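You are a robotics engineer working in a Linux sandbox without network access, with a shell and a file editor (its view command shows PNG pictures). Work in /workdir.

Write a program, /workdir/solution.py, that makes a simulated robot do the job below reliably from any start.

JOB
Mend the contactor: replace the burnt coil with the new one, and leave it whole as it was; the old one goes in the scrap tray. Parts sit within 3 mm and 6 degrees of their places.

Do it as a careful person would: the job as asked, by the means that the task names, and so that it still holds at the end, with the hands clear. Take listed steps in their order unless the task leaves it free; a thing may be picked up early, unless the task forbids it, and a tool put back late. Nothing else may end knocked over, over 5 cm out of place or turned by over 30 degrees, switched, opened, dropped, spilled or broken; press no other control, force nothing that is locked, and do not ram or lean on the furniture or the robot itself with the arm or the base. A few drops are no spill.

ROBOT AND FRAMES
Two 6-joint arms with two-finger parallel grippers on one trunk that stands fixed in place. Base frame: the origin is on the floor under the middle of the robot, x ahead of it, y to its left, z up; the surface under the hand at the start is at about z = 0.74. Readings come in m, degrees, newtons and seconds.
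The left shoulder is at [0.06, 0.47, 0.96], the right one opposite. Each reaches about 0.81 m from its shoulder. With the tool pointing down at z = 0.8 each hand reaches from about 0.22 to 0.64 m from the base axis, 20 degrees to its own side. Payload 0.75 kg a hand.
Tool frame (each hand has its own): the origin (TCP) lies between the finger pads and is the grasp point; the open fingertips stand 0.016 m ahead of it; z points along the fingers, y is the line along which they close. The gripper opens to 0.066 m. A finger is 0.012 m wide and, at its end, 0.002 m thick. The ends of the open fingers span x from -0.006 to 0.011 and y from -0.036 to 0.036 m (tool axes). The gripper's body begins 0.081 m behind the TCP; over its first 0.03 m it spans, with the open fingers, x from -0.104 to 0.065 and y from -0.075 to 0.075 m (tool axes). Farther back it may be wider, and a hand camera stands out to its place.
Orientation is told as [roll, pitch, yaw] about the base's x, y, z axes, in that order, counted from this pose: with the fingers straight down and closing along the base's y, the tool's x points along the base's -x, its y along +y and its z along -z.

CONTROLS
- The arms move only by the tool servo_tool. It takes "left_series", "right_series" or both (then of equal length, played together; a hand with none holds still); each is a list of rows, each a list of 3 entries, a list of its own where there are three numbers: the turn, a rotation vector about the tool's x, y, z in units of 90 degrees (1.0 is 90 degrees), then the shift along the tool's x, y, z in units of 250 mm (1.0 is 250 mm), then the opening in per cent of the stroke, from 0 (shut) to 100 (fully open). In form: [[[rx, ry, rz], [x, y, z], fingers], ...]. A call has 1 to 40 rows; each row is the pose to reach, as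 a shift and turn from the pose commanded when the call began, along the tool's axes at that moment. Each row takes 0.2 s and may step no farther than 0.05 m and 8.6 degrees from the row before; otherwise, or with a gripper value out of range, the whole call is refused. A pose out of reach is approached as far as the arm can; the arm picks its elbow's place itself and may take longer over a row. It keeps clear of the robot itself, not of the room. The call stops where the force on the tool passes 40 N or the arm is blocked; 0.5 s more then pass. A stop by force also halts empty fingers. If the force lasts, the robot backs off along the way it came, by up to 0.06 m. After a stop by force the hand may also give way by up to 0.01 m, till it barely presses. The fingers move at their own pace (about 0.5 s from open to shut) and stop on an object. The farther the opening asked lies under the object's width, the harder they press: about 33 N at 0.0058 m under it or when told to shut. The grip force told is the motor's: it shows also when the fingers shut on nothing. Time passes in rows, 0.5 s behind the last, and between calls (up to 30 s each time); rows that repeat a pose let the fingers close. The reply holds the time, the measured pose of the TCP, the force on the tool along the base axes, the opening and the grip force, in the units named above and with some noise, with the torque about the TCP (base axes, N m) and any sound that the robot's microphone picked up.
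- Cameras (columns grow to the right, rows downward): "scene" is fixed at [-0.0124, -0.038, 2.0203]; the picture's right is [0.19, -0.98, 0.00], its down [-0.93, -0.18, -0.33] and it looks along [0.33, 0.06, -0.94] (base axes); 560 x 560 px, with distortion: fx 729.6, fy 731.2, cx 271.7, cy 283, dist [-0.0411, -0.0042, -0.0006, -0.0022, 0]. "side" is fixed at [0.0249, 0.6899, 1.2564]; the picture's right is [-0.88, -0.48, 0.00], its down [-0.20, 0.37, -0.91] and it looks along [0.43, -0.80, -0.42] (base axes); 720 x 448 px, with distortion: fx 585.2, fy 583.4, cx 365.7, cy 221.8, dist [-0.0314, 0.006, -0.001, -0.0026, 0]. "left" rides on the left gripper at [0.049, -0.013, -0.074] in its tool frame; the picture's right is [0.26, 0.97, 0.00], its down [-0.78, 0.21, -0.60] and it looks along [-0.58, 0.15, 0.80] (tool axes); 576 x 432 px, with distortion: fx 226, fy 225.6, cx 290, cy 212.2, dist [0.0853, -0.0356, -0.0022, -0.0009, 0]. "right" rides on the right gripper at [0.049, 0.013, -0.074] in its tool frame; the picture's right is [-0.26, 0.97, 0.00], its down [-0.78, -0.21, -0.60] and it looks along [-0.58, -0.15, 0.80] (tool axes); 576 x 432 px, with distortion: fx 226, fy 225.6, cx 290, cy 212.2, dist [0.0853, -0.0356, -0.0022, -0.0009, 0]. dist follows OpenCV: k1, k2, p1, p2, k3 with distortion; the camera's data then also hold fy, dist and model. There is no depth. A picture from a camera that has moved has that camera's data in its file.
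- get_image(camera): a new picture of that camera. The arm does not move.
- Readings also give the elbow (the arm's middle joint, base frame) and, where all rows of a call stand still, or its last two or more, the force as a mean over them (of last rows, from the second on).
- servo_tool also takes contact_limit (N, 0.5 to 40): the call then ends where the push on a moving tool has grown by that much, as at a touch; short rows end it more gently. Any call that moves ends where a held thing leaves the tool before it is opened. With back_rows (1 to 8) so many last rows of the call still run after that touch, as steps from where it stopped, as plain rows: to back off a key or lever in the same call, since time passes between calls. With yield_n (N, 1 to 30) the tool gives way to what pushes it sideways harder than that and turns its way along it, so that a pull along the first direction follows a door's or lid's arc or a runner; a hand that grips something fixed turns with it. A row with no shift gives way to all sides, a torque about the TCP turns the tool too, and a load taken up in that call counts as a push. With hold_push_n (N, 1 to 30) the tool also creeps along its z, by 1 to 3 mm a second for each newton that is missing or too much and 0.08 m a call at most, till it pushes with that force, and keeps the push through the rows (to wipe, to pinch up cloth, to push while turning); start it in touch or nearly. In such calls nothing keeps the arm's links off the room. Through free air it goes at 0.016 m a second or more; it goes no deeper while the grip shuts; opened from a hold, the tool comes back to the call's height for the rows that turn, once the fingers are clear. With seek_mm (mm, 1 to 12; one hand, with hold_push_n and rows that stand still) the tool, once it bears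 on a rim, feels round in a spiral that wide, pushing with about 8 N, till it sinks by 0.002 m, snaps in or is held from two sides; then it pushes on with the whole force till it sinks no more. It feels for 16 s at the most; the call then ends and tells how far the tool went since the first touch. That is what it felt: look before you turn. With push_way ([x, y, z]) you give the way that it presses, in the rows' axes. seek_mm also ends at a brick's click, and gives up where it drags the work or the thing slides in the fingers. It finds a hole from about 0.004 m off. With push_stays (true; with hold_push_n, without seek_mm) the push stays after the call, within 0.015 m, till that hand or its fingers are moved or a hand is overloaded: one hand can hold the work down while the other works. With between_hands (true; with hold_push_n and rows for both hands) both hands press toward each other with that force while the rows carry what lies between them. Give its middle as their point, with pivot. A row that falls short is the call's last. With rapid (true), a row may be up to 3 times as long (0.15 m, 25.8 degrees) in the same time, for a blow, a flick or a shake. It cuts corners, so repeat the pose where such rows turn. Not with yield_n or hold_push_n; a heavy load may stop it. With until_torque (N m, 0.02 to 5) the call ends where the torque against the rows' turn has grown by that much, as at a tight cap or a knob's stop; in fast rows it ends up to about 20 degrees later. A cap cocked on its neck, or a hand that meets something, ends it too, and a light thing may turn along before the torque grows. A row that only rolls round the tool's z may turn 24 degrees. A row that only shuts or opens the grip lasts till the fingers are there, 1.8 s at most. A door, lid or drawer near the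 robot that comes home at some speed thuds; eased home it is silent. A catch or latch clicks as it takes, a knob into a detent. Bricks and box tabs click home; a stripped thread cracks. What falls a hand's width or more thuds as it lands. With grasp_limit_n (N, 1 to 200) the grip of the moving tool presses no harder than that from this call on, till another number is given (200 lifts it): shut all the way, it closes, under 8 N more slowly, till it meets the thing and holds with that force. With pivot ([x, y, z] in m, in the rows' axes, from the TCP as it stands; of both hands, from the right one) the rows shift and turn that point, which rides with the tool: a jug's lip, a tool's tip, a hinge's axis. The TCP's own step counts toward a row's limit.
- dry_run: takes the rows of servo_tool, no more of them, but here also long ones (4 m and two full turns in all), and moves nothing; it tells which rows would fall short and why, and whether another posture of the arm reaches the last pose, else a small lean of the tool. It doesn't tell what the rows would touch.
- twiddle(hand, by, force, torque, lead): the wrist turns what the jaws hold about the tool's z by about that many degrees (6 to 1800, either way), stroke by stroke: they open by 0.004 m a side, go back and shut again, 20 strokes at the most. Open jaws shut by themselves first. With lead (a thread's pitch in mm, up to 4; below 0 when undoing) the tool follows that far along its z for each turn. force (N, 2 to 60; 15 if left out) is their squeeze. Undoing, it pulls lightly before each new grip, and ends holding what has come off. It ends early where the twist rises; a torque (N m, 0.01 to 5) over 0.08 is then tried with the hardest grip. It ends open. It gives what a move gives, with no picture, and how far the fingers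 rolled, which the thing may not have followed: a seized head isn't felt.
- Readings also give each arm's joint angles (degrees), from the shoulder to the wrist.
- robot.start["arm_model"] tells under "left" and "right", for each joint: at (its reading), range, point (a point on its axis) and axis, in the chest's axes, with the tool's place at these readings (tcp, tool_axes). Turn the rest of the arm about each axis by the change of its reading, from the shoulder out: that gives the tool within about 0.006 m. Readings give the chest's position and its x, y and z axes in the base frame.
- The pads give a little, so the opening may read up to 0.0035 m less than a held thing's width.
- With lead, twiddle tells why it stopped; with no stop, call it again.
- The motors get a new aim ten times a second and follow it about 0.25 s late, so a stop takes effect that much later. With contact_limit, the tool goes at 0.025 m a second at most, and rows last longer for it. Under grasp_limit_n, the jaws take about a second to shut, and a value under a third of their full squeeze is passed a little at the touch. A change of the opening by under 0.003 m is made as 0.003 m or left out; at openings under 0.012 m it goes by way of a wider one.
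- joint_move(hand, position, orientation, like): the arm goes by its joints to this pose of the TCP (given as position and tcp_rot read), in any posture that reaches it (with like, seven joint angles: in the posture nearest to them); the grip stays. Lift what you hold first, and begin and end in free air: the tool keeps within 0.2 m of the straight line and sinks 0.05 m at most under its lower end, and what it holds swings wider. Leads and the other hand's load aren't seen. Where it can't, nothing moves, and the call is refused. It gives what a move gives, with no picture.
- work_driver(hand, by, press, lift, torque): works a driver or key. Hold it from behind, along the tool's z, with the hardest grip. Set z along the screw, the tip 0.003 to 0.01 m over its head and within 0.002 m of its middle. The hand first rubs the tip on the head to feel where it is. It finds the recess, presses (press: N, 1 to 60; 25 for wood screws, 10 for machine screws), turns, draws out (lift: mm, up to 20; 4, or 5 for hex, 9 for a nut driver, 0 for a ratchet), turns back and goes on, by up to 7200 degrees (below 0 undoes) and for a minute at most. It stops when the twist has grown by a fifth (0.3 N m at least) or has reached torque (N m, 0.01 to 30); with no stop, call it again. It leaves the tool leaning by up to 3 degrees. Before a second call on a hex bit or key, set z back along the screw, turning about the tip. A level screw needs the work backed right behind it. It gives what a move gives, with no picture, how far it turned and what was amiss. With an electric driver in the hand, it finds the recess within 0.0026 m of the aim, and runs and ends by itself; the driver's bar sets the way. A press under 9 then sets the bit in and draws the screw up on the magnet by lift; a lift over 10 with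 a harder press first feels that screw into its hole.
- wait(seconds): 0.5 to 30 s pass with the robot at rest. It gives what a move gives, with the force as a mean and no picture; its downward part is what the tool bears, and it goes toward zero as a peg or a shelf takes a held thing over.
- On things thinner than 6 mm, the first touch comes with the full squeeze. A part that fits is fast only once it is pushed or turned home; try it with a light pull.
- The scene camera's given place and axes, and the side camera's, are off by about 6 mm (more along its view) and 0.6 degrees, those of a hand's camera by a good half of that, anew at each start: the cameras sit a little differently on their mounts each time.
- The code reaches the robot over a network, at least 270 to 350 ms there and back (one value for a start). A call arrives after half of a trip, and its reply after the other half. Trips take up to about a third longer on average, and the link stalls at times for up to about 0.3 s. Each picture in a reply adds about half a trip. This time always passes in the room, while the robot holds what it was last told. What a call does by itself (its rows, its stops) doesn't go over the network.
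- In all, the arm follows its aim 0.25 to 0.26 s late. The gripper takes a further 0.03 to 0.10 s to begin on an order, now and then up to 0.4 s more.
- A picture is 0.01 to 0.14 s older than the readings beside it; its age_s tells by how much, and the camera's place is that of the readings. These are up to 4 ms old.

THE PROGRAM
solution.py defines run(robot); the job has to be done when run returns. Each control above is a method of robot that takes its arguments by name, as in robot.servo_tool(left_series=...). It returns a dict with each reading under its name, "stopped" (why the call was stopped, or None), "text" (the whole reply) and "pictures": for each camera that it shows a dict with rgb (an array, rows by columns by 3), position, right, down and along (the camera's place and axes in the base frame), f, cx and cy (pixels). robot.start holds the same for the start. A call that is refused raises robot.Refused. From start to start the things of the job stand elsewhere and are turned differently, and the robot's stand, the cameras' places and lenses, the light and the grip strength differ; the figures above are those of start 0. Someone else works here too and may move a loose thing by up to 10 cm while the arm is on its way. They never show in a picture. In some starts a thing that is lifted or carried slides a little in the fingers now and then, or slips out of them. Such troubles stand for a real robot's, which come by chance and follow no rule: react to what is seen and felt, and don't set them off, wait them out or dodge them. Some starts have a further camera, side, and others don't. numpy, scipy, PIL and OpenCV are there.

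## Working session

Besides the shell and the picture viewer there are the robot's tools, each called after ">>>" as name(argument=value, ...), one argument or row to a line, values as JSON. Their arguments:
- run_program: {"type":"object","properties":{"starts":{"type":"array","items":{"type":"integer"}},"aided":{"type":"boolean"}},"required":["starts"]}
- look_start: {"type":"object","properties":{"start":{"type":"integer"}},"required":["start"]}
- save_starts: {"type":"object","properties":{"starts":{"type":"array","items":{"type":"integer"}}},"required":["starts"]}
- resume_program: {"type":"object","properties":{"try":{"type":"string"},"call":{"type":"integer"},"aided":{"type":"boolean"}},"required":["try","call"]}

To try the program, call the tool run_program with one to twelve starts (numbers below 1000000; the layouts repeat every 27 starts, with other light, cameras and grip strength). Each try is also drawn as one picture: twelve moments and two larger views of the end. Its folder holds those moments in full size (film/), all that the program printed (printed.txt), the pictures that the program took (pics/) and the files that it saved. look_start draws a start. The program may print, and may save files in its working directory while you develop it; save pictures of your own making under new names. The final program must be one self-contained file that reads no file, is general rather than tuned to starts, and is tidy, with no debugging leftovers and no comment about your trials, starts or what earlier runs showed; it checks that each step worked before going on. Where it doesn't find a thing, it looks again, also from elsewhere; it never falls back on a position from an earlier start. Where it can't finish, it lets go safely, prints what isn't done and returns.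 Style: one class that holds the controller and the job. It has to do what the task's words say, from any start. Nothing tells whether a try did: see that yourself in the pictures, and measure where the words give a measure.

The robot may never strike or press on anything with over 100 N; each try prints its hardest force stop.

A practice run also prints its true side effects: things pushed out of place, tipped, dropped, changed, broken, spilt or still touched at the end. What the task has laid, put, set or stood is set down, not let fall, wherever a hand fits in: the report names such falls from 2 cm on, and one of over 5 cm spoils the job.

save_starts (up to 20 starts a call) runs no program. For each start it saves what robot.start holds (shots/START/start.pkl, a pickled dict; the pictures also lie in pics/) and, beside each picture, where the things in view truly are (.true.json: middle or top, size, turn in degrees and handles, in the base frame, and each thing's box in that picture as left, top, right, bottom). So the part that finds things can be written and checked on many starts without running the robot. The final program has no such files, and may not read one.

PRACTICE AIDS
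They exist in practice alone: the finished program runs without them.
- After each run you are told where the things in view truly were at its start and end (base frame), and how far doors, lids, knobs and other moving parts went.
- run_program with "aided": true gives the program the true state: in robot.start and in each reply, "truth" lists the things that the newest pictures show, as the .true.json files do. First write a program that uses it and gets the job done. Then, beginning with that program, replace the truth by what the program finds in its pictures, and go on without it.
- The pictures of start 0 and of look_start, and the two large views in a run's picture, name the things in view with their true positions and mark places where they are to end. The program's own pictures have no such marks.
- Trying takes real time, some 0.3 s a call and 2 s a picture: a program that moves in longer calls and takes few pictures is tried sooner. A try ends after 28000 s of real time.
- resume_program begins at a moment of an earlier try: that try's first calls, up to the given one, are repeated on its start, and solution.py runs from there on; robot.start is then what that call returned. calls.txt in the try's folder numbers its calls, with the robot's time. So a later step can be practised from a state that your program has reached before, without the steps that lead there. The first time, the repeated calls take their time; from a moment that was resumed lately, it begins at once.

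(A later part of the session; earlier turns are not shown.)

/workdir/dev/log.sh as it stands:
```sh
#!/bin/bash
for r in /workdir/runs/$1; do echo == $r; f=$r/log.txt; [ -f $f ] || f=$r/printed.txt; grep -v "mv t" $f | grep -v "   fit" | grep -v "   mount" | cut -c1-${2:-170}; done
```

```bash
cd /workdir; dev/log.sh 016_start14 170 | grep -E "PLAN|Trouble|SEATED" | head -9; echo; for s in 16 17 12 18 20; do echo "=== $s"; grep -B5 -A6 "Trouble" runs/016_start$s/log.txt | cut -c1-185 | grep -v "^--"; done
```

```text
t=9 call 3 p1 PLAN cover->aside left final=True from [446.07 169.33 822.  ] lean -0 span 0.493 roll 52 to [299.89 159.5  770.  ] lean -0 span 0.392 roll 37
t=52 call 28 p5 PLAN carrier->aside left final=True from [446.19 147.33 817.  ] lean -0 span 0.506 roll 50 to [320.01 277.5  764.  ] lean -0 span 0.323 roll 54
t=84 call 49 p9 PLAN armature->aside left final=True from [446.19 147.33 810.1 ] lean -0 span 0.506 roll 51 to [440.01 317.5  764.  ] lean -0 span 0.409 roll 69
t=118 call 72 p13 PLAN burnt coil->tray left final=False from [446.15 153.63 781.77] lean 20 span 0.459 roll 75 to [261.3  -76.42 769.77] lean 20 span 0.532 roll 57
t=153 call 97 p17 PLAN burnt coil->tray right final=True from [262.95 -83.04 770.03] lean 15 span 0.447 roll -116 to [448.45 -63.03 774.03] lean 15 span 0.511 roll 1
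t=200 call 121 p21 PLAN new coil->seat left final=True from [324.05 -11.12 770.  ] lean -0 span 0.549 roll -89 to [446.19 147.33 782.  ] lean -0 span 0.504 roll 50
  t=259 SEATED? new coil [ 0.46 -0.72  0.11] [0.   0.   0.16]
t=259 call 158 p28 PLAN armature->seat left final=True from [442.44 318.4  764.  ] lean -0 span 0.411 roll 68 to [446.19 147.33 810.1 ] lean -0 span 0.506 roll 50
Trouble: the armature is not where it was expected.

=== 16
   fit p19 ['new coil'] s=0.58 n=256 u=0.8 d=[ 0.06 -0.04 -0.01] r=[0.01 0.01 0.01]
   fit p19 ['new coil'] s=0.82 n=258 u=0.9 d=[ 0.54 -0.15 -0.57] r=[0.3  0.02 0.12]
   fit p19 ['new coil'] s=0.81 n=254 u=0.7 d=[ 0.49  0.09 -0.36] r=[2.03 0.05 0.18]
  t=184 call 105 HEARD None STOP stopped in row 10 (right hand): the held thing left the tool; the commanded pose is now the measured one F=[-2.2, -2.9, -1.3] w=0.0
     mv t=184 travel n=28 z=75.7 e=[ -79.28 -204.69  -19.91] want=[ -5.91  10.39 -33.74  45.99 -20.66 151.81] miss=[   4.79  -13.31   27.67  -37.22   22.22 -128.81] F=[-2.2, -2.9, -1.3]
Trouble: the new coil left the fingers.
     mv t=188 glide n=4 z=111.4 e=[0.5 0.1 4.7] want=[ 0.   -3.14 -1.09  0.2   4.16 -0.83] miss=[ 0.04 -0.63  0.02 -0.18  0.25  0.03] F=[-1.3, -2.2, -9.1]
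     mv t=194 travel n=15 z=240.1 e=[ 1.33 -0.69  0.1 ] want=[-51.32 -43.14  29.35   9.2   -4.47   6.46] miss=[-0.97  0.06 -0.09  1.16 -0.26 -1.46] F=[13.4, 0.4, 3.4]
   fit p20 ['new coil'] s=0.82 n=156 u=1.4 d=[10.46 -3.66  0.02] r=[ 0.    0.   -2.95]
   fit p20 ['new coil'] s=0.82 n=155 u=2.6 d=[-21.71   7.36  -0.01] r=[ 0.    0.   -2.93]
   fit p20 ['new coil'] s=0.82 n=156 u=3.4 d=[-13.11 -26.68   0.02] r=[ 0.    0.   -3.19]
t=194 call 111 p21 PLAN new coil->seat right final=True from [ 306.89 -192.27  767.26] lean -25 span 0.451 roll -18 to [396.5   27.3  779.26] lean -25 span 0.533 roll 125
     mv t=244 nudge n=1 z=44.4 e=[-0.32 -0.03  0.29] want=[ 0.    0.55  0.    0.   -0.41 -0.35] miss=[-0.02 -0.06  0.09  0.2   0.01  0.15] F=[-8.8, -10.4, 3.9]
     mv t=245 nudge n=1 z=40.8 e=[-0.01  0.24  1.15] want=[ 0.    0.51  0.    0.2  -0.55 -0.54] miss=[ 0.05 -0.1  -0.06 -0.18  0.1   0.44] F=[-7.9, -13.8, 6.8]
     mv t=247 nudge n=1 z=40.5 e=[-0.03  0.48  4.79] want=[ 0.    0.52  0.    0.   -0.44 -0.41] miss=[-0.06 -0.48  0.04  0.28  0.35  0.01] F=[-7.0, -11.3, 11.8]
  t=248 call 144 HEARD None STOP stopped in row 1 (right hand): the force on the tool passed its limit at 40 N (the readings are from after the stop); the commanded pose is now the meas
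     mv t=248 nudge n=1 z=40.3 e=[-0.02  0.36  8.97] want=[ 0.    0.95  0.    0.2  -0.82 -0.46] miss=[ 0.02 -0.89 -0.1  -0.29  0.94  0.46] F=[-5.3, -5.2, 1.1]
Trouble: stopped in row 1 (right hand): the force on the tool passed its limit at 40 N (the readings are from after the stop); the commanded pose is now the measured one.
     mv t=251 glide n=4 z=79.7 e=[2.3 2.3 9.4] want=[ 0.   -2.95 -0.37 -0.91  3.14  1.42] miss=[ 0.03 -0.75 -0.29 -0.28  0.02  0.28] F=[-1.1, -1.3, -9.2]
     mv t=254 travel n=12 z=49.1 e=[1.62 3.59 8.05] want=[-21.88  -3.77  15.55   8.07  -2.78 -28.84] miss=[ 0.09 -0.78  0.03  0.72 -0.18 -0.36] F=[3.7, 2.8, 5.1]
   fit p27 ['new coil'] s=0.79 n=261 u=0.8 d=[ 0.01 -0.07  0.01] r=[0.02 0.   0.01]
   fit p27 ['new coil'] s=0.80 n=267 u=0.6 d=[ 0.06 -0.07  0.21] r=[ 0.44 -0.01  0.05]
   fit p27 ['new coil'] s=0.81 n=269 u=0.1 d=[ 0.05 -0.03  0.2 ] r=[0.73 0.01 0.04]
     mv t=257 glide n=2 z=40.8 e=[0.89 2.34 5.58] want=[ 0.08  1.47 -0.24 -1.14 -0.26  0.67] miss=[ 0.02 -0.58  0.13  0.64 -0.14 -0.17] F=[-15.1, -9.2, 5.0]
=== 17
   mount left 0.87 [ 46.72 -10.57 -77.23]
   mount right 0.93 [ 43.45   9.13 -66.78]
     mv t=3 travel n=8 z=238.7 e=[ 0.19 -1.32 -1.3 ] want=[25.22 -4.54 13.28 -0.08 -9.42 25.1 ] miss=[-0.21 -0.05  0.3  -0.1  -0.5  -0.3 ] F=[14.5, -1.7, 3.2]
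  t=4 call 2 HEARD None STOP stopped in row 4 (right hand): the force on the tool passed its limit at 40 N (the readings are from after the stop); the commanded pose is now the measured
     mv t=4 travel n=21 z=239.4 e=[ 35.51 455.68  -0.6 ] want=[-58.1  -63.07  90.87  -0.1  -28.71 -57.9 ] miss=[ 56.12  59.87 -86.19   0.11  27.    55.6 ] F=[-19.5, -29.1, -11.0]
Trouble: stopped in row 4 (right hand): the force on the tool passed its limit at 40 N (the readings are from after the stop); the commanded pose is now the measured one.
     mv t=8 glide n=3 z=276.6 e=[ 0.39 -0.52  3.35] want=[  0.     8.46 -22.4    0.01  13.94   0.03] miss=[ 0.   -2.39  4.09 -0.21 -2.2  -0.03] F=[-6.9, -12.6, -3.7]
   mount left 0.87 [ 46.72 -10.57 -77.23]
   mount right 0.93 [ 43.45   9.13 -66.78]
     mv t=15 travel n=21 z=240.3 e=[-1.19  0.78  0.3 ] want=[-56.19 -66.28 105.95   0.1  -39.73 -55.7 ] miss=[-0.36 -0.2   0.13  0.73  0.15 -0.2 ] F=[15.6, 0.2, 4.4]
   fit p0 ['base', 'cover'] s=0.71 n=499 u=0.3 d=[-0.22  1.74 -0.06] r=[ 0.01 -0.01  0.02]
   fit p0 ['base', 'cover'] s=0.23 n=372 u=1.6 d=[-12.75  -6.11  -0.03] r=[-0.   -0.    1.24]
  t=195 SEATED? new coil [ 0.38 -0.73  0.14] [0.01 0.   0.1 ]
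t=195 call 127 p23 PLAN armature->seat left final=True from [520.49 417.81 764.  ] lean 0 span 0.464 roll 84 to [446.84 193.95 810.1 ] lean -0 span 0.478 roll 55
     mv t=200 travel n=13 z=82.6 e=[ 0.76 -2.45 -1.42] want=[29.34 -3.93  6.49 -1.16 -4.   29.91] miss=[-0.24  0.41 -0.43 -0.14  0.18  0.09] F=[19.5, -3.0, -5.9]
   mount left 0.94 [ 46.58 -10.68 -77.1 ]
   fit p23 ['armature'] s=0.11 n=239 u=2.1 d=[ 8.6  17.6   0.08] r=[ 0.   -0.   -0.53]
Trouble: the armature is not where it was expected.
     mv t=205 glide n=4 z=113.6 e=[-0.4 -1.1  0.7] want=[ 0.   -2.92 -1.43 -0.05  4.34  0.1 ] miss=[-0.05 -0.12  0.06 -0.23  0.03  0.1 ] F=[-1.5, -0.3, -9.3]
     mv t=211 travel n=16 z=239.9 e=[-1.66  0.43 -0.12] want=[  6.22 -44.08  32.99   0.01  11.21 -83.75] miss=[ 0.08 -0.52  0.51  0.   -0.31 -0.25] F=[8.2, -0.3, -0.9]
   fit p24 ['armature'] s=0.89 n=89 u=1.0 d=[ 0.09 -9.03 -0.01] r=[ 0.   -0.    0.05]
   fit p24 ['armature'] s=0.34 n=77 u=1.5 d=[  1.19 -13.34  -0.01] r=[ 0.    0.   -0.04]
   fit p24 ['armature'] s=0.29 n=87 u=1.6 d=[  1.38 -14.4   -0.02] r=[ 0.   -0.    0.07]
t=211 call 135 p25 PLAN armature->seat left final=True from [614.29 414.02 764.16] lean 10 span 0.555 roll 94 to [446.84 197.11 810.26] lean 10 span 0.457 roll 66
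=== 12
t=260 call 158 p30 PLAN carrier->seat left final=True from [441.07 358.36 764.  ] lean 0 span 0.397 roll 73 to [442.68 189.81 817.  ] lean -0 span 0.478 roll 55
     mv t=264 travel n=9 z=84.0 e=[ 1.36 -0.5  -0.02] want=[13.3  -6.04 16.28 17.16 -6.09  3.36] miss=[ 0.06 -0.1   0.17 -0.18 -0.67  0.14] F=[16.5, -5.9, -4.2]
   fit p30 ['carrier'] s=0.91 n=318 u=0.8 d=[2.81 1.15 2.16] r=[-0.85 -0.24  0.54]
     mv t=267 glide n=4 z=46.4 e=[ 1.33 -0.71  1.36] want=[ 0.71  4.79  0.7  -0.65 -5.36  0.49] miss=[-0.04 -0.11 -0.15 -0.02 -0.    0.01] F=[4.8, -2.7, 5.5]
   fit p31 ['carrier'] s=0.00 n=385 u=0.0 d=[0. 0. 0.] r=[0. 0. 0.]
Trouble: the carrier is not where it was expected.
     mv t=272 glide n=4 z=74.2 e=[-0.4 -0.7 -1.1] want=[ 0.   -3.83 -0.71 -0.1   4.54  0.15] miss=[-0.04  0.14  0.02 -0.18 -0.1   0.15] F=[-3.4, 1.5, -9.1]
     mv t=277 travel n=15 z=241.5 e=[-1.67 -0.03  1.46] want=[ 15.57 -37.63  14.17   0.14  23.27 -73.38] miss=[ 0.24 -0.39  0.08 -0.35  0.32  0.48] F=[13.8, -0.2, 1.3]
   fit p32 ['carrier'] s=0.67 n=142 u=1.3 d=[ 1.31 -1.08 -0.01] r=[ 0.    0.   -6.23]
   fit p32 ['carrier'] s=0.36 n=141 u=1.3 d=[-1.74  9.96  0.  ] r=[-0.   -0.    3.24]
   fit p32 ['carrier'] s=0.36 n=141 u=1.6 d=[  4.66 -12.28  -0.01] r=[-0.   -0.    2.89]
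t=277 call 168 p33 PLAN carrier->seat left final=True from [392.43 372.53 764.  ] lean -0 span 0.346 roll 65 to [442.68 189.81 817.  ] lean -0 span 0.478 roll 56
=== 18
t=147 call 100 p17 PLAN burnt coil->tray right final=True from [398.27  15.82 769.77] lean 20 span 0.537 roll 48 to [498.88 -78.62 773.77] lean 20 span 0.520 roll -5
     mv t=154 travel n=22 z=237.7 e=[-1.43 -2.51 -2.3 ] want=[ 52.75 -58.52  47.04   2.23  24.29 -18.73] miss=[-0.32  0.03  0.43 -0.31 -0.19 -0.17] F=[14.4, -0.9, 0.5]
     mv t=160 travel n=23 z=88.7 e=[-0.31  1.21  0.74] want=[ 60.16  59.21 -52.97 -16.39 -20.67  47.21] miss=[ 0.14  0.18 -0.48 -0.13  0.42  0.39] F=[-10.3, -19.5, 2.5]
   mount right 0.94 [ 51.22  15.1  -76.38]
   fit p17 ['burnt coil'] s=0.29 n=313 u=1.8 d=[-1.37 21.22  0.88] r=[ 0.41 -0.67  0.44]
Trouble: the burnt coil is not where it was expected.
     mv t=165 glide n=4 z=119.6 e=[0.6 0.3 1. ] want=[ 0.   -2.39 -1.61  0.76  3.85 -1.31] miss=[ 0.02 -0.17  0.21 -0.26 -0.37  0.41] F=[-0.6, -4.1, -8.6]
     mv t=172 travel n=23 z=237.1 e=[-0.9  0.3 -2.9] want=[-60.12 -56.62  54.81  15.39  17.27 -46.3 ] miss=[-0.55  0.13  0.46  0.86 -0.38 -1.  ] F=[14.3, 0.8, 1.3]
   fit p18 ['burnt coil'] s=0.89 n=163 u=2.4 d=[ -3.4  -19.11   0.  ] r=[-0.    0.    5.24]
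   fit p18 ['burnt coil'] s=0.36 n=153 u=2.9 d=[25.49  0.33  0.02] r=[0.   0.   2.94]
   fit p18 ['burnt coil'] s=0.90 n=163 u=3.1 d=[-24.58   9.04  -0.02] r=[-0.    0.    5.33]
t=172 call 109 p19 PLAN burnt coil->tray left final=False from [390.46  54.58 769.37] lean 25 span 0.452 roll 39 to [318.17 -94.98 769.37] lean 25 span 0.537 roll 4
=== 20
   fit p37 ['carrier'] s=0.78 n=414 u=0.5 d=[ 2.3  -1.08  0.88] r=[-0.75 -0.74  0.06]
     mv t=326 glide n=4 z=45.4 e=[-2.01  1.13 -1.64] want=[-0.97  4.37 -0.12 -2.34 -5.18  2.33] miss=[ 0.11  0.07  0.27 -0.24  0.19  0.37] F=[-0.6, 0.3, 4.5]
     mv t=328 nudge n=1 z=45.3 e=[-2.27 -0.49 -0.49] want=[ 0.    0.    0.   -0.39 -0.58  0.32] miss=[-0.05  0.07  0.01 -0.12  0.51 -0.02] F=[-6.1, 3.9, 4.9]
     mv t=328 nudge n=1 z=44.0 e=[ 0.36 -0.1  -1.09] want=[ 0.    0.    0.    0.22 -0.63  0.  ] miss=[-0.06  0.12  0.    0.09 -0.27  0.  ] F=[2.8, -0.3, 3.2]
   fit p38 ['carrier'] s=0.00 n=398 u=0.0 d=[0. 0. 0.] r=[0. 0. 0.]
Trouble: the carrier is not where it was expected.
     mv t=333 glide n=4 z=75.3 e=[ 2.  -0.9  1.5] want=[ 0.   -3.48 -0.43  1.77  3.41 -2.61] miss=[ 0.09  0.08 -0.41 -0.27  0.13  0.11] F=[-4.0, 0.7, -8.6]
     mv t=339 travel n=17 z=239.0 e=[ 0.05  2.71 -1.04] want=[ 26.41 -47.78  29.46  25.96  26.07 -81.14] miss=[ 0.74  0.05  0.16 -0.24 -0.25  0.54] F=[14.3, -0.5, 1.9]
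   fit p39 ['carrier'] s=0.72 n=105 u=0.6 d=[ 1.95  1.67 -0.  ] r=[-0.    0.    2.52]
   fit p39 ['carrier'] s=0.42 n=105 u=1.5 d=[  3.16 -12.66  -0.01] r=[0.   0.   1.41]
   fit p39 ['carrier'] s=0.44 n=105 u=1.8 d=[ 0.78 15.62  0.01] r=[-0.    0.    1.56]
t=339 call 219 p40 PLAN carrier->seat left final=True from [549.38 185.68 763.37] lean 25 span 0.547 roll 94 to [450.38  46.   816.37] lean 25 span 0.520 roll 65
```

```bash
cd /workdir && cat src/a_geometry.py src/b_vision.py
```

```text
"""Mend a contactor: open it, swap its burnt coil for the new one and close it again.

Every thing is known as a set of coloured boxes. The scene camera finds the things, and the hand
cameras fit their edges to a fraction of a millimetre for each grasp and each insertion.
Lengths are in metres and angles in radians, except in the tables of shapes (millimetres).
"""
from types import SimpleNamespace

import cv2
import numpy as np
from scipy.spatial.transform import Rotation

MM, DEG = 0.001, np.pi / 180
TABLE = 0.74
UP = np.array([0.0, 0.0, 1.0])


# ---------------------------------------------------------------- poses (4 x 4, or stacks of them)

def pose(rotvec=(0, 0, 0), position=(0, 0, 0)):
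    rotvec, position = np.broadcast_arrays(np.array(rotvec, float), np.array(position, float))
    out = np.zeros(rotvec.shape[:-1] + (4, 4))
    turns = Rotation.from_rotvec(rotvec.reshape(-1, 3).copy()).as_matrix()
    out[..., :3, :3] = turns.reshape(rotvec.shape + (3,))
    out[..., :3, 3], out[..., 3, 3] = position, 1
    return out


def turn(axis, angle):
    return pose(np.multiply.outer(angle, np.eye(3)["xyz".index(axis)]))


def shift(position):
    return pose(position=position)


def raised(at, height):
    return shift(np.multiply.outer(height, UP)) @ at


def about(point, rotvec):
    return pose(rotvec, point) @ shift(-np.asarray(point))


def inverse(at):
    return np.linalg.inv(at)


def apply(at, points):
    return points @ np.swapaxes(at[..., :3, :3], -1, -2) + at[..., None, :3, 3]


def rotvec_of(at):
    return Rotation.from_matrix(at[..., :3, :3]).as_rotvec()


def angle_between(a, b):
    return np.linalg.norm(rotvec_of(inverse(a) @ b), axis=-1)


def wrapped(angle):
    return (angle + np.pi) % (2 * np.pi) - np.pi


def norm(vectors):
    return np.linalg.norm(vectors, axis=-1)


# ---------------------------------------------------------------- the things

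COLOURS = dict(mat=(135, 175, 135), shade=(62, 90, 62), steel=(205, 200, 200), pale=(190, 182, 168), dark=(62, 60, 60),
               iron=(105, 102, 100), red=(175, 48, 38), copper=(150, 92, 40), brass=(210, 168, 72),
               brown=(84, 58, 42), blue=(58, 105, 185), beige=(235, 212, 170),
               pink=(250, 135, 120), azure=(135, 165, 235))
TONES = {name: np.sqrt(np.array(rgb, np.float32) + 8) for name, rgb in COLOURS.items()}


def boxes(colour, x, y, z):
    """Boxes mirrored about x = 0 and y = 0; a span is a half width, or (inner, outer)."""
    def spans(span):
        return [(-span, span)] if np.isscalar(span) else [span, (-span[1], -span[0])]
    return [(colour, sx, sy, z) for sx in spans(x) for sy in spans(y)]


def body(parts, colours, symmetry, pinch=0.0, seat=0.0, rim=0.0, rounded=np.inf):
    """A thing made of boxes, with points along its edges.

    colours are those by which it is spotted, symmetry the number of its like turns about z, pinch
    the height of the fingertips on it, seat the height of its foot in the contactor and rim the
    height at which its foot would land if it missed its guides. Corners are rounded off from
    that far out on.
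    """
    spans = np.array([part[1:] for part in parts], float)
    low, high = spans[..., 0], spans[..., 1]
    paint = np.array([-1] + [list(TONES).index(part[0]) for part in parts])

    def paint_at(points):
        inside = ((points[:, None] > low) & (points[:, None] < high)).all(2)
        return paint[(inside * np.arange(1, len(parts) + 1)).max(1)]

    points, ways = [], []
    for span in spans:
        for axis in np.flatnonzero(span[:, 1] - span[:, 0] >= 3):
            count = int((span[axis, 1] - span[axis, 0]) / 2)
            way, u, v = np.roll(np.eye(3), -axis, 0)
            along = np.outer(np.linspace(*span[axis], 2 * count + 1)[1::2], way)
            for corner in [u * i + v * j for i in u @ span for j in v @ span]:
                a, b, c, d = (paint_at(along + corner + 0.06 * (i * u + j * v))
                              for i in (-1, 1) for j in (-1, 1))
                flat = (a == b) & (c == d) | (a == c) & (b == d)
                straight = np.abs(along + corner)[:, :2].min(1) < rounded
                edge = straight & ~flat & (np.min([a, b, c, d], 0) < 0)
                points.append((along + corner)[edge])
                ways.append(np.tile(way, (edge.sum(), 1)))
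    points, first = np.unique(np.vstack(points).round(1), axis=0, return_index=True)
    half = np.array([high[:, 0].max(), high[:, 1].max(), high[:, 2].max() / 2]).round() * MM
    return SimpleNamespace(low=low * MM, high=high * MM, points=points * MM,
                           tones=np.array([TONES[part[0]] for part in parts]),
                           ways=np.vstack(ways)[first], half=half, middle=half[2] * UP,
                           colours=colours, symmetry=symmetry,
                           pinch=pinch * MM, seat=seat * MM, rim=rim * MM)


def coil(*colours):
    colour = colours[0]
    bobbin = [box for x, y, z in ((24, 23, (0.3, 2.3)), (20.6, 19.5, (2.3, 28)), (24, 23, (28, 30)))
              for box in boxes(colour, (10.5, x), y, z) + boxes(colour, 10.5, (8.5, y), z)]
    terminals = [("brass", (-24.2, -15.1), y, (30, 31.2)) for y in ((-20, -10.2), (10.2, 20))]
    return body(bobbin + terminals, colours, 1, pinch=12, seat=12, rim=46)


BODIES = {
    "base": body(boxes("steel", 50, 70, (0, 4)) + [("brass", (-44.1, -33.4), (-20, 20), (3, 4.02))]
                 + boxes("dark", 28, 50.1, (4, 12)) + boxes("dark", 28, (39, 50.1), (12, 52))
                 + boxes("dark", 23.5, (39, 45.7), (52, 57.7))
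                 + boxes("dark", (11, 15.3), (32.5, 39), (12, 54))
                 + boxes("iron", 10, (29.3, 38), (12, 46.1)) + boxes("iron", 9.6, 7.5, (12, 46.1)),
                 ("steel", "pale"), 1),
    "cover": body(boxes("pale", 28, 50, (30, 33)) + boxes("pale", (24.5, 28), 50, (0, 30))
                  + boxes("pale", 24.5, (46.5, 50), (0, 30))
                  + [box for x in (12.1, 16.2, 20.2) for y in (9, (19, 37))
                     for box in boxes("dark", (x - 0.8, x + 0.8), y, (32, 33.02))],
                  ("steel", "pale"), 2, pinch=12, seat=52, rim=58),
    "carrier": body(boxes("red", 16, 31.3, (9, 17.5)) + boxes("red", (10.8, 16), 31.3, (0, 9))
                    + [box for y in (5, (16, 25.6)) for box in boxes("red", 16, y, (17.5, 20.49))
                       + boxes("copper", 16, y, (20.49, 20.5))],
                    ("red", "copper"), 2, pinch=6, seat=53, rim=62),
    "armature": body(boxes("shade", 9.9, 37.9, (0.3, 15.69)) + boxes("iron", 9.9, 37.9, (15.69, 15.7)),
                     ("iron", "dark", "steel", "pale"), 2, pinch=6, seat=46.1, rim=58),
    "burnt coil": coil("brown"),
    "new coil": coil("blue", "azure"),
    "tray": body(boxes("red", 50, 50, (0, 4)) + boxes("red", (49.9, 50), 50, (4, 30))
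                 + boxes("red", 50, (49.9, 50), (4, 30))
                 + boxes("red", (50, 54.6), 54.6, (29.9, 30)) + boxes("red", 50, (50, 54.6), (29.9, 30)),
                 ("red", "pink"), 4, rounded=44),
}
TRAY_FLOOR = 4 * MM


def corners(low, high):
    """The eight corners of each box."""
    picks = np.array([[i, j, k] for i in (0, 1) for j in (0, 1) for k in (0, 1)], bool)
    return np.where(picks, high[..., None, :], low[..., None, :])


def hull_of(name):
    return corners(BODIES[name].middle - BODIES[name].half, BODIES[name].middle + BODIES[name].half)


def middle_of(name, at):
    return apply(at, BODIES[name].middle[None])[..., 0, :]


# ---------------------------------------------------------------- seeing

def disc(radius):
    return cv2.getStructuringElement(cv2.MORPH_ELLIPSE, (2 * radius + 1,) * 2)


def view_of(picture, camera=None):
    """A picture made ready for fitting; camera is its pose, if known better than it is given."""
    if camera is None:
        axes = np.column_stack([picture[key] for key in ("right", "down", "along")])
        camera = pose(Rotation.from_matrix(axes).as_rotvec(), picture["position"])
    rgb = np.asarray(picture["rgb"], np.float32)[..., :3]
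    soft = cv2.GaussianBlur(rgb, (0, 0), 1.0) + 4
    greenness = np.log(soft[..., 1] ** 2 / (soft[..., 0] * soft[..., 2]))
    green = (greenness > 0.3) & (soft[..., 1] > np.maximum(soft[..., 0], 70))
    if green.mean() > 0.02:
        rgb = rgb * (np.array(COLOURS["mat"]) / np.median(rgb[green], 0)).astype(np.float32)
    tone = np.sqrt(rgb + 8)
    view = SimpleNamespace(camera=camera, tone=tone, free=np.ones(rgb.shape[:2], np.uint8),
                           focal=np.array([picture["f"], picture.get("fy", picture["f"])]),
                           centre=np.array([picture["cx"], picture["cy"]]),
                           dist=np.array(picture.get("dist", np.zeros(5)), float))
    for key, blur in (("sharp", 0.7), ("blunt", 1.3)):
        smooth = cv2.GaussianBlur(tone, (0, 0), blur)
        slopes = [cv2.Sobel(smooth, -1, i, 1 - i, scale=1 / 8) for i in (1, 0)]
        steep = norm(np.dstack(slopes)) + 1e-6
        broad = cv2.morphologyEx(steep, cv2.MORPH_OPEN, disc(round(3 * blur + 0.5)))  # soft shadows
        setattr(view, key, [slope * (1 - broad / steep)[..., None] for slope in slopes])
    return view


def project(view, points):
    local = (points - view.camera[:3, 3]) @ view.camera[:3, :3]
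    x, y = np.moveaxis(local[..., :2] / np.maximum(local[..., 2:], MM), -1, 0)
    k1, k2, p1, p2, k3 = view.dist
    r = np.minimum(x * x + y * y, 3.0)
    scale = 1 + r * (k1 + r * (k2 + r * k3))
    bent = np.stack([x * scale + 2 * p1 * x * y + p2 * (r + 2 * x * x),
                     y * scale + 2 * p2 * x * y + p1 * (r + 2 * y * y)], -1)
    return np.clip(bent * view.focal + view.centre, -5000, 5000)


def ground_point(view, pixel, height):
    lens = np.array([[view.focal[0], 0, view.centre[0]], [0, view.focal[1], view.centre[1]], UP])
    flat = cv2.undistortPoints(np.array([[pixel]], float), lens, view.dist).ravel()
    ray = view.camera[:3, :3] @ np.append(flat, 1)
    return view.camera[:3, 3] + ray * (height - view.camera[2, 3]) / ray[2]


def sample(image, pixels):
    """The picture's values at a 2-D array of pixel positions; zero outside it."""
    return cv2.remap(image, pixels.astype(np.float32), None, cv2.INTER_LINEAR)


def in_sight(view, pixels):
    inside = ((pixels > 3) & (pixels < np.array(view.free.shape[::-1]) - 4)).all(-1)
    column, row = np.moveaxis((pixels * inside[..., None]).round().astype(int), -1, 0)
    return inside & (view.free[row, column] > 0)


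def fill_hull(image, pixels, value):
    hull = cv2.convexHull(pixels.round().astype(np.int32))
    cv2.fillConvexPoly(image, hull, value)


def trace(eye, rays, things):
    """How far along each ray (1 is its length) the first thing lies, and that thing's tone."""
    depth, tone = np.full(len(rays), np.inf), np.tile(TONES["mat"], (len(rays), 1))
    for name, at in things.items():
        shape = BODIES[name]
        to_middle = middle_of(name, at) - eye
        near = np.flatnonzero(norm(np.cross(rays, to_middle)) < 1.05 * norm(shape.half) * norm(rays))
        start, ways = (eye - at[:3, 3]) @ at[:3, :3], (rays[near] @ at[:3, :3])[:, None] + 1e-12
        a, b = (shape.low - start) / ways, (shape.high - start) / ways
        enter, leave = np.minimum(a, b).max(2), np.maximum(a, b).min(2)
        enter[(enter > leave) | (enter < 0)] = np.inf
        first = enter.min(1) < depth[near]
        depth[near[first]] = enter.min(1)[first]
        tone[near[first]] = shape.tones[enter.argmin(1)[first]]
    return depth, tone


def edges_at(view, points, ways, before, after):
    """Edge points in the picture, with the changes of tone that may show across each."""
    pixels = project(view, points)
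    along = project(view, points + ways * MM) - pixels
    normals = along[:, ::-1] * [-1, 1] / (norm(along)[:, None] + 1e-9)
    crease = norm(after - before) < 1.5
    step = np.where(crease[:, None], 1, after - before)
    hue = step - step.mean(1, keepdims=True)  # holds under any shade or glare
    shiny = crease | (before == TONES["iron"]).all(1) | (after == TONES["iron"]).all(1)
    steps = np.stack([step, np.where(norm(hue)[:, None] > 0.8, hue, step)]
                     + [np.where(shiny[:, None], grey, step) for grey in (-1, 1)], 2)
    return SimpleNamespace(points=points, pixels=pixels, normals=normals, crease=crease, ways=ways,
                           steps=(steps / np.linalg.norm(steps, axis=1, keepdims=True)).astype(np.float32),
                           weights=np.minimum(norm(along), 2) * np.where(crease, 0.35, 1))


def outline(view, moving, fixed):
    """The edges of the moving things that the view should show."""
    things, eye = {**fixed, **moving}, view.camera[:3, 3]
    points = np.vstack([apply(at, BODIES[name].points) for name, at in moving.items()])
    ways = np.vstack([BODIES[name].ways @ at[:3, :3].T for name, at in moving.items()])
    seen = np.flatnonzero(in_sight(view, project(view, points)))
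    rays = points[seen] - eye
    clear = (1 - trace(eye, rays, things)[0]) * norm(rays) < 0.5 * MM
    seen, rays = seen[clear], rays[clear]
    across = np.cross(rays, ways[seen])
    across *= (norm(rays) / (norm(across) + 1e-9) / view.focal[0])[:, None]
    beside = rays + np.multiply.outer([-1.6, -0.3, 0.3, 1.6], across)
    tones = trace(eye, beside.reshape(-1, 3), things)[1].reshape(4, -1, 3)
    plain = (norm(tones[3] - tones[0]) < 1.5) == (norm(tones[2] - tones[1]) < 1.5)
    return edges_at(view, points[seen[plain]], ways[seen[plain]], tones[0, plain], tones[3, plain])


def response(slopes, edges, pixels, pick=slice(None)):
    """How strongly the picture shows each edge (rows) at each of several pixels (columns)."""
    across = sum(sample(slope, pixels) * edges.normals[pick, None, i, None].astype(np.float32)
                 for i, slope in enumerate(slopes))
    return (across @ edges.steps[pick]).max(2)


def spread(at, turns, shifts):
    """Twists that tell how unsure a pose is, by the errors about and along its axes."""
    spins = at[:3, :3].T * np.array(turns)[:, None] * DEG
    slides = at[:3, :3].T * np.array(shifts)[:, None] * MM
    return np.block([[spins, np.cross(at[:3, 3], spins)], [np.zeros((3, 3)), slides]])


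def twisted(twist, point):
    return shift(np.cross(twist[..., :3], point) + twist[..., 3:]) @ about(point, twist[..., :3])


def flow(view, points, twists):
    """Pixel motion of the points (n x 2 x k) for one unit of each twist."""
    speeds = np.cross(twists[:, None, :3], points) + twists[:, None, 3:]
    return np.moveaxis(project(view, points + 0.01 * speeds) - project(view, points), 0, -1) * 100


def scan(view, edges, twists, tries):
    """Rough matches of the edges within their spread, as (evidence, amount of each twist)."""
    total = np.cumsum(edges.weights)
    pick = np.searchsorted(total, np.linspace(0, total[-1], 162)[1:-1])
    points = edges.points[pick]
    motion = flow(view, points, twists)
    drift = motion.mean(0)
    to_shift = np.linalg.pinv(drift)
    reach = np.clip(2.5 * norm(drift), 3, 50)
    axes = [np.arange(-np.ceil(r / 2), np.ceil(r / 2) + 1) * 2 for r in reach]
    shifts = np.stack(np.meshgrid(*axes), -1).reshape(-1, 2)
    slid = np.swapaxes(motion @ to_shift @ shifts.T, 1, 2)
    draws = np.random.default_rng(0).normal(size=(tries, len(twists)))
    draws[0] = 0
    matches = []
    for amounts in draws - draws @ drift.T @ to_shift.T:
        pixels = project(view, apply(twisted(amounts @ twists, points.mean(0)), points))
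        shown = np.clip(response(view.blunt, edges, pixels[:, None] + slid, pick) / 0.5, 0, 1).mean(0)
        moves = amounts + shifts @ to_shift.T
        evidence = shown - 0.25 - 0.005 * (moves ** 2).sum(1)
        matches.append((evidence.max() * total[-1], moves[evidence.argmax()]))
    return matches


def refine(view, edges_for, twists, amounts, point):
    """Pull the edges onto the picture's; edges_for gives them for a correction of the pose."""
    for radius in (5, 3, 2, 1.5):
        edges = edges_for(twisted(amounts @ twists, point))
        if len(edges.points) < 12:
            return None
        offsets = np.arange(-radius - 0.5, radius + 0.6, 0.25)
        shown = response(view.sharp, edges,
                         edges.pixels[:, None] + offsets[:, None] * edges.normals[:, None])
        shown, offsets, before, after = shown[:, 1:-1], offsets[1:-1], shown[:, :-2], shown[:, 2:]
        peaks = (shown >= before) & (shown > after)
        appeal = peaks * np.sqrt(np.clip(shown, 0, 1)) * np.exp(-(offsets / radius) ** 2)
        best = np.arange(len(shown)), appeal.argmax(1)
        gaps = offsets[best[1]]
        strength = np.clip((shown[best] - 0.08) / 0.3, 0, 1) * (appeal[best] > 0)
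        motion = np.einsum("ni,nik->nk", edges.normals, flow(view, edges.points, twists))
        change = np.zeros(len(twists))
        for _ in range(8):
            trust = edges.weights * strength / (1 + ((gaps - motion @ change) * 4 / radius) ** 2)
            change = np.linalg.solve((motion.T * trust) @ motion + 3 * np.eye(len(twists)),
                                     (motion.T * trust) @ gaps - 3 * amounts)
        amounts = amounts + change
    matched = strength * np.clip(2.5 - 2 * np.abs(gaps - motion @ change), 0, 1)
    score = np.average(matched, weights=edges.weights)
    return SimpleNamespace(correction=twisted(amounts @ twists, point), score=score,
                           size=edges.weights.sum(), surprise=norm(amounts),
                           evidence=(score - 0.4) * edges.weights.sum() - amounts @ amounts)


def best_match(view, models, twists, tries):
    """The best fit among several models, each a function that gives edges for a correction."""
    rough = []
    for index, edges_for in enumerate(models):
        edges = edges_for(np.eye(4))
        if len(edges.points) >= 12:
            rough += [(evidence, index, amounts, edges.points.mean(0))
                      for evidence, amounts in scan(view, edges, twists, tries)]
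    fits = []
    for _, index, amounts, point in sorted(rough, key=lambda match: -match[0])[:3 + len(rough) // 12]:
        found = refine(view, models[index], twists, amounts, point)
        if found:
            found.index = index
            fits.append(found)
    return max(fits, key=lambda found: found.evidence, default=None)


def fit(view, guesses, fixed, twists, tries):
    """Fit things to the view. Each guess holds the poses of things that move as one."""
    def moved(guess, correction):
        return {name: correction @ at for name, at in guess.items()}

    models = [lambda correction, guess=guess: outline(view, moved(guess, correction), fixed)
              for guess in guesses]
    found = best_match(view, models, twists, tries)
    if found:
        found.poses = moved(guesses[found.index], found.correction)
    return found


def colour_map(view):
    """The name of the nearest known colour at each pixel, whatever its shading."""
    tone = cv2.GaussianBlur(view.tone, (0, 0), 0.7)
    misses = []
    for known in TONES.values():
        shade = tone @ known / (known @ known)
        misses.append(norm(tone - shade[..., None] * known) + 4 * np.maximum(np.abs(shade - 1) - 0.1, 0))
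    return np.array(list(TONES))[np.argmin(misses, 0)]


def silhouette(view, things, margin):
    mask = np.zeros(view.free.shape, np.uint8)
    for name, at in things.items():
        for box in corners(BODIES[name].low, BODIES[name].high):
            fill_hull(mask, project(view, apply(at, box)), 1)
    return cv2.dilate(mask, np.ones((2 * margin + 1,) * 2, np.uint8)) > 0


def sightings(view, name, others, count):
    """Places on the table where the view shows the thing's colours in the midst of the mat."""
    shape, colours = BODIES[name], colour_map(view)
    like = np.isin(colours, shape.colours) & ~silhouette(view, others, 1) & (view.free > 0)
    distance = norm(ground_point(view, view.centre, TABLE) - view.camera[:3, 3])
    size = np.sqrt(shape.half[0] * shape.half[1]) * view.focal[0] / distance
    inner, outer = (cv2.GaussianBlur(like.astype(np.float32), (0, 0), k * size) for k in (0.6, 1.6))
    around = cv2.GaussianBlur(np.isin(colours, ("mat", "shade")).astype(np.float32), (0, 0), 1.6 * size)
    appeal = (inner - outer) * around
    places = []
    for _ in range(count):
        _, top, _, pixel = cv2.minMaxLoc(appeal)
        if top < 0.01:
            break
        places.append(ground_point(view, pixel, TABLE + 1.5 * shape.half[2]) * [1, 1, 0] + TABLE * UP)
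        cv2.circle(appeal, pixel, int(1.5 * size), 0, -1)
    return places
```

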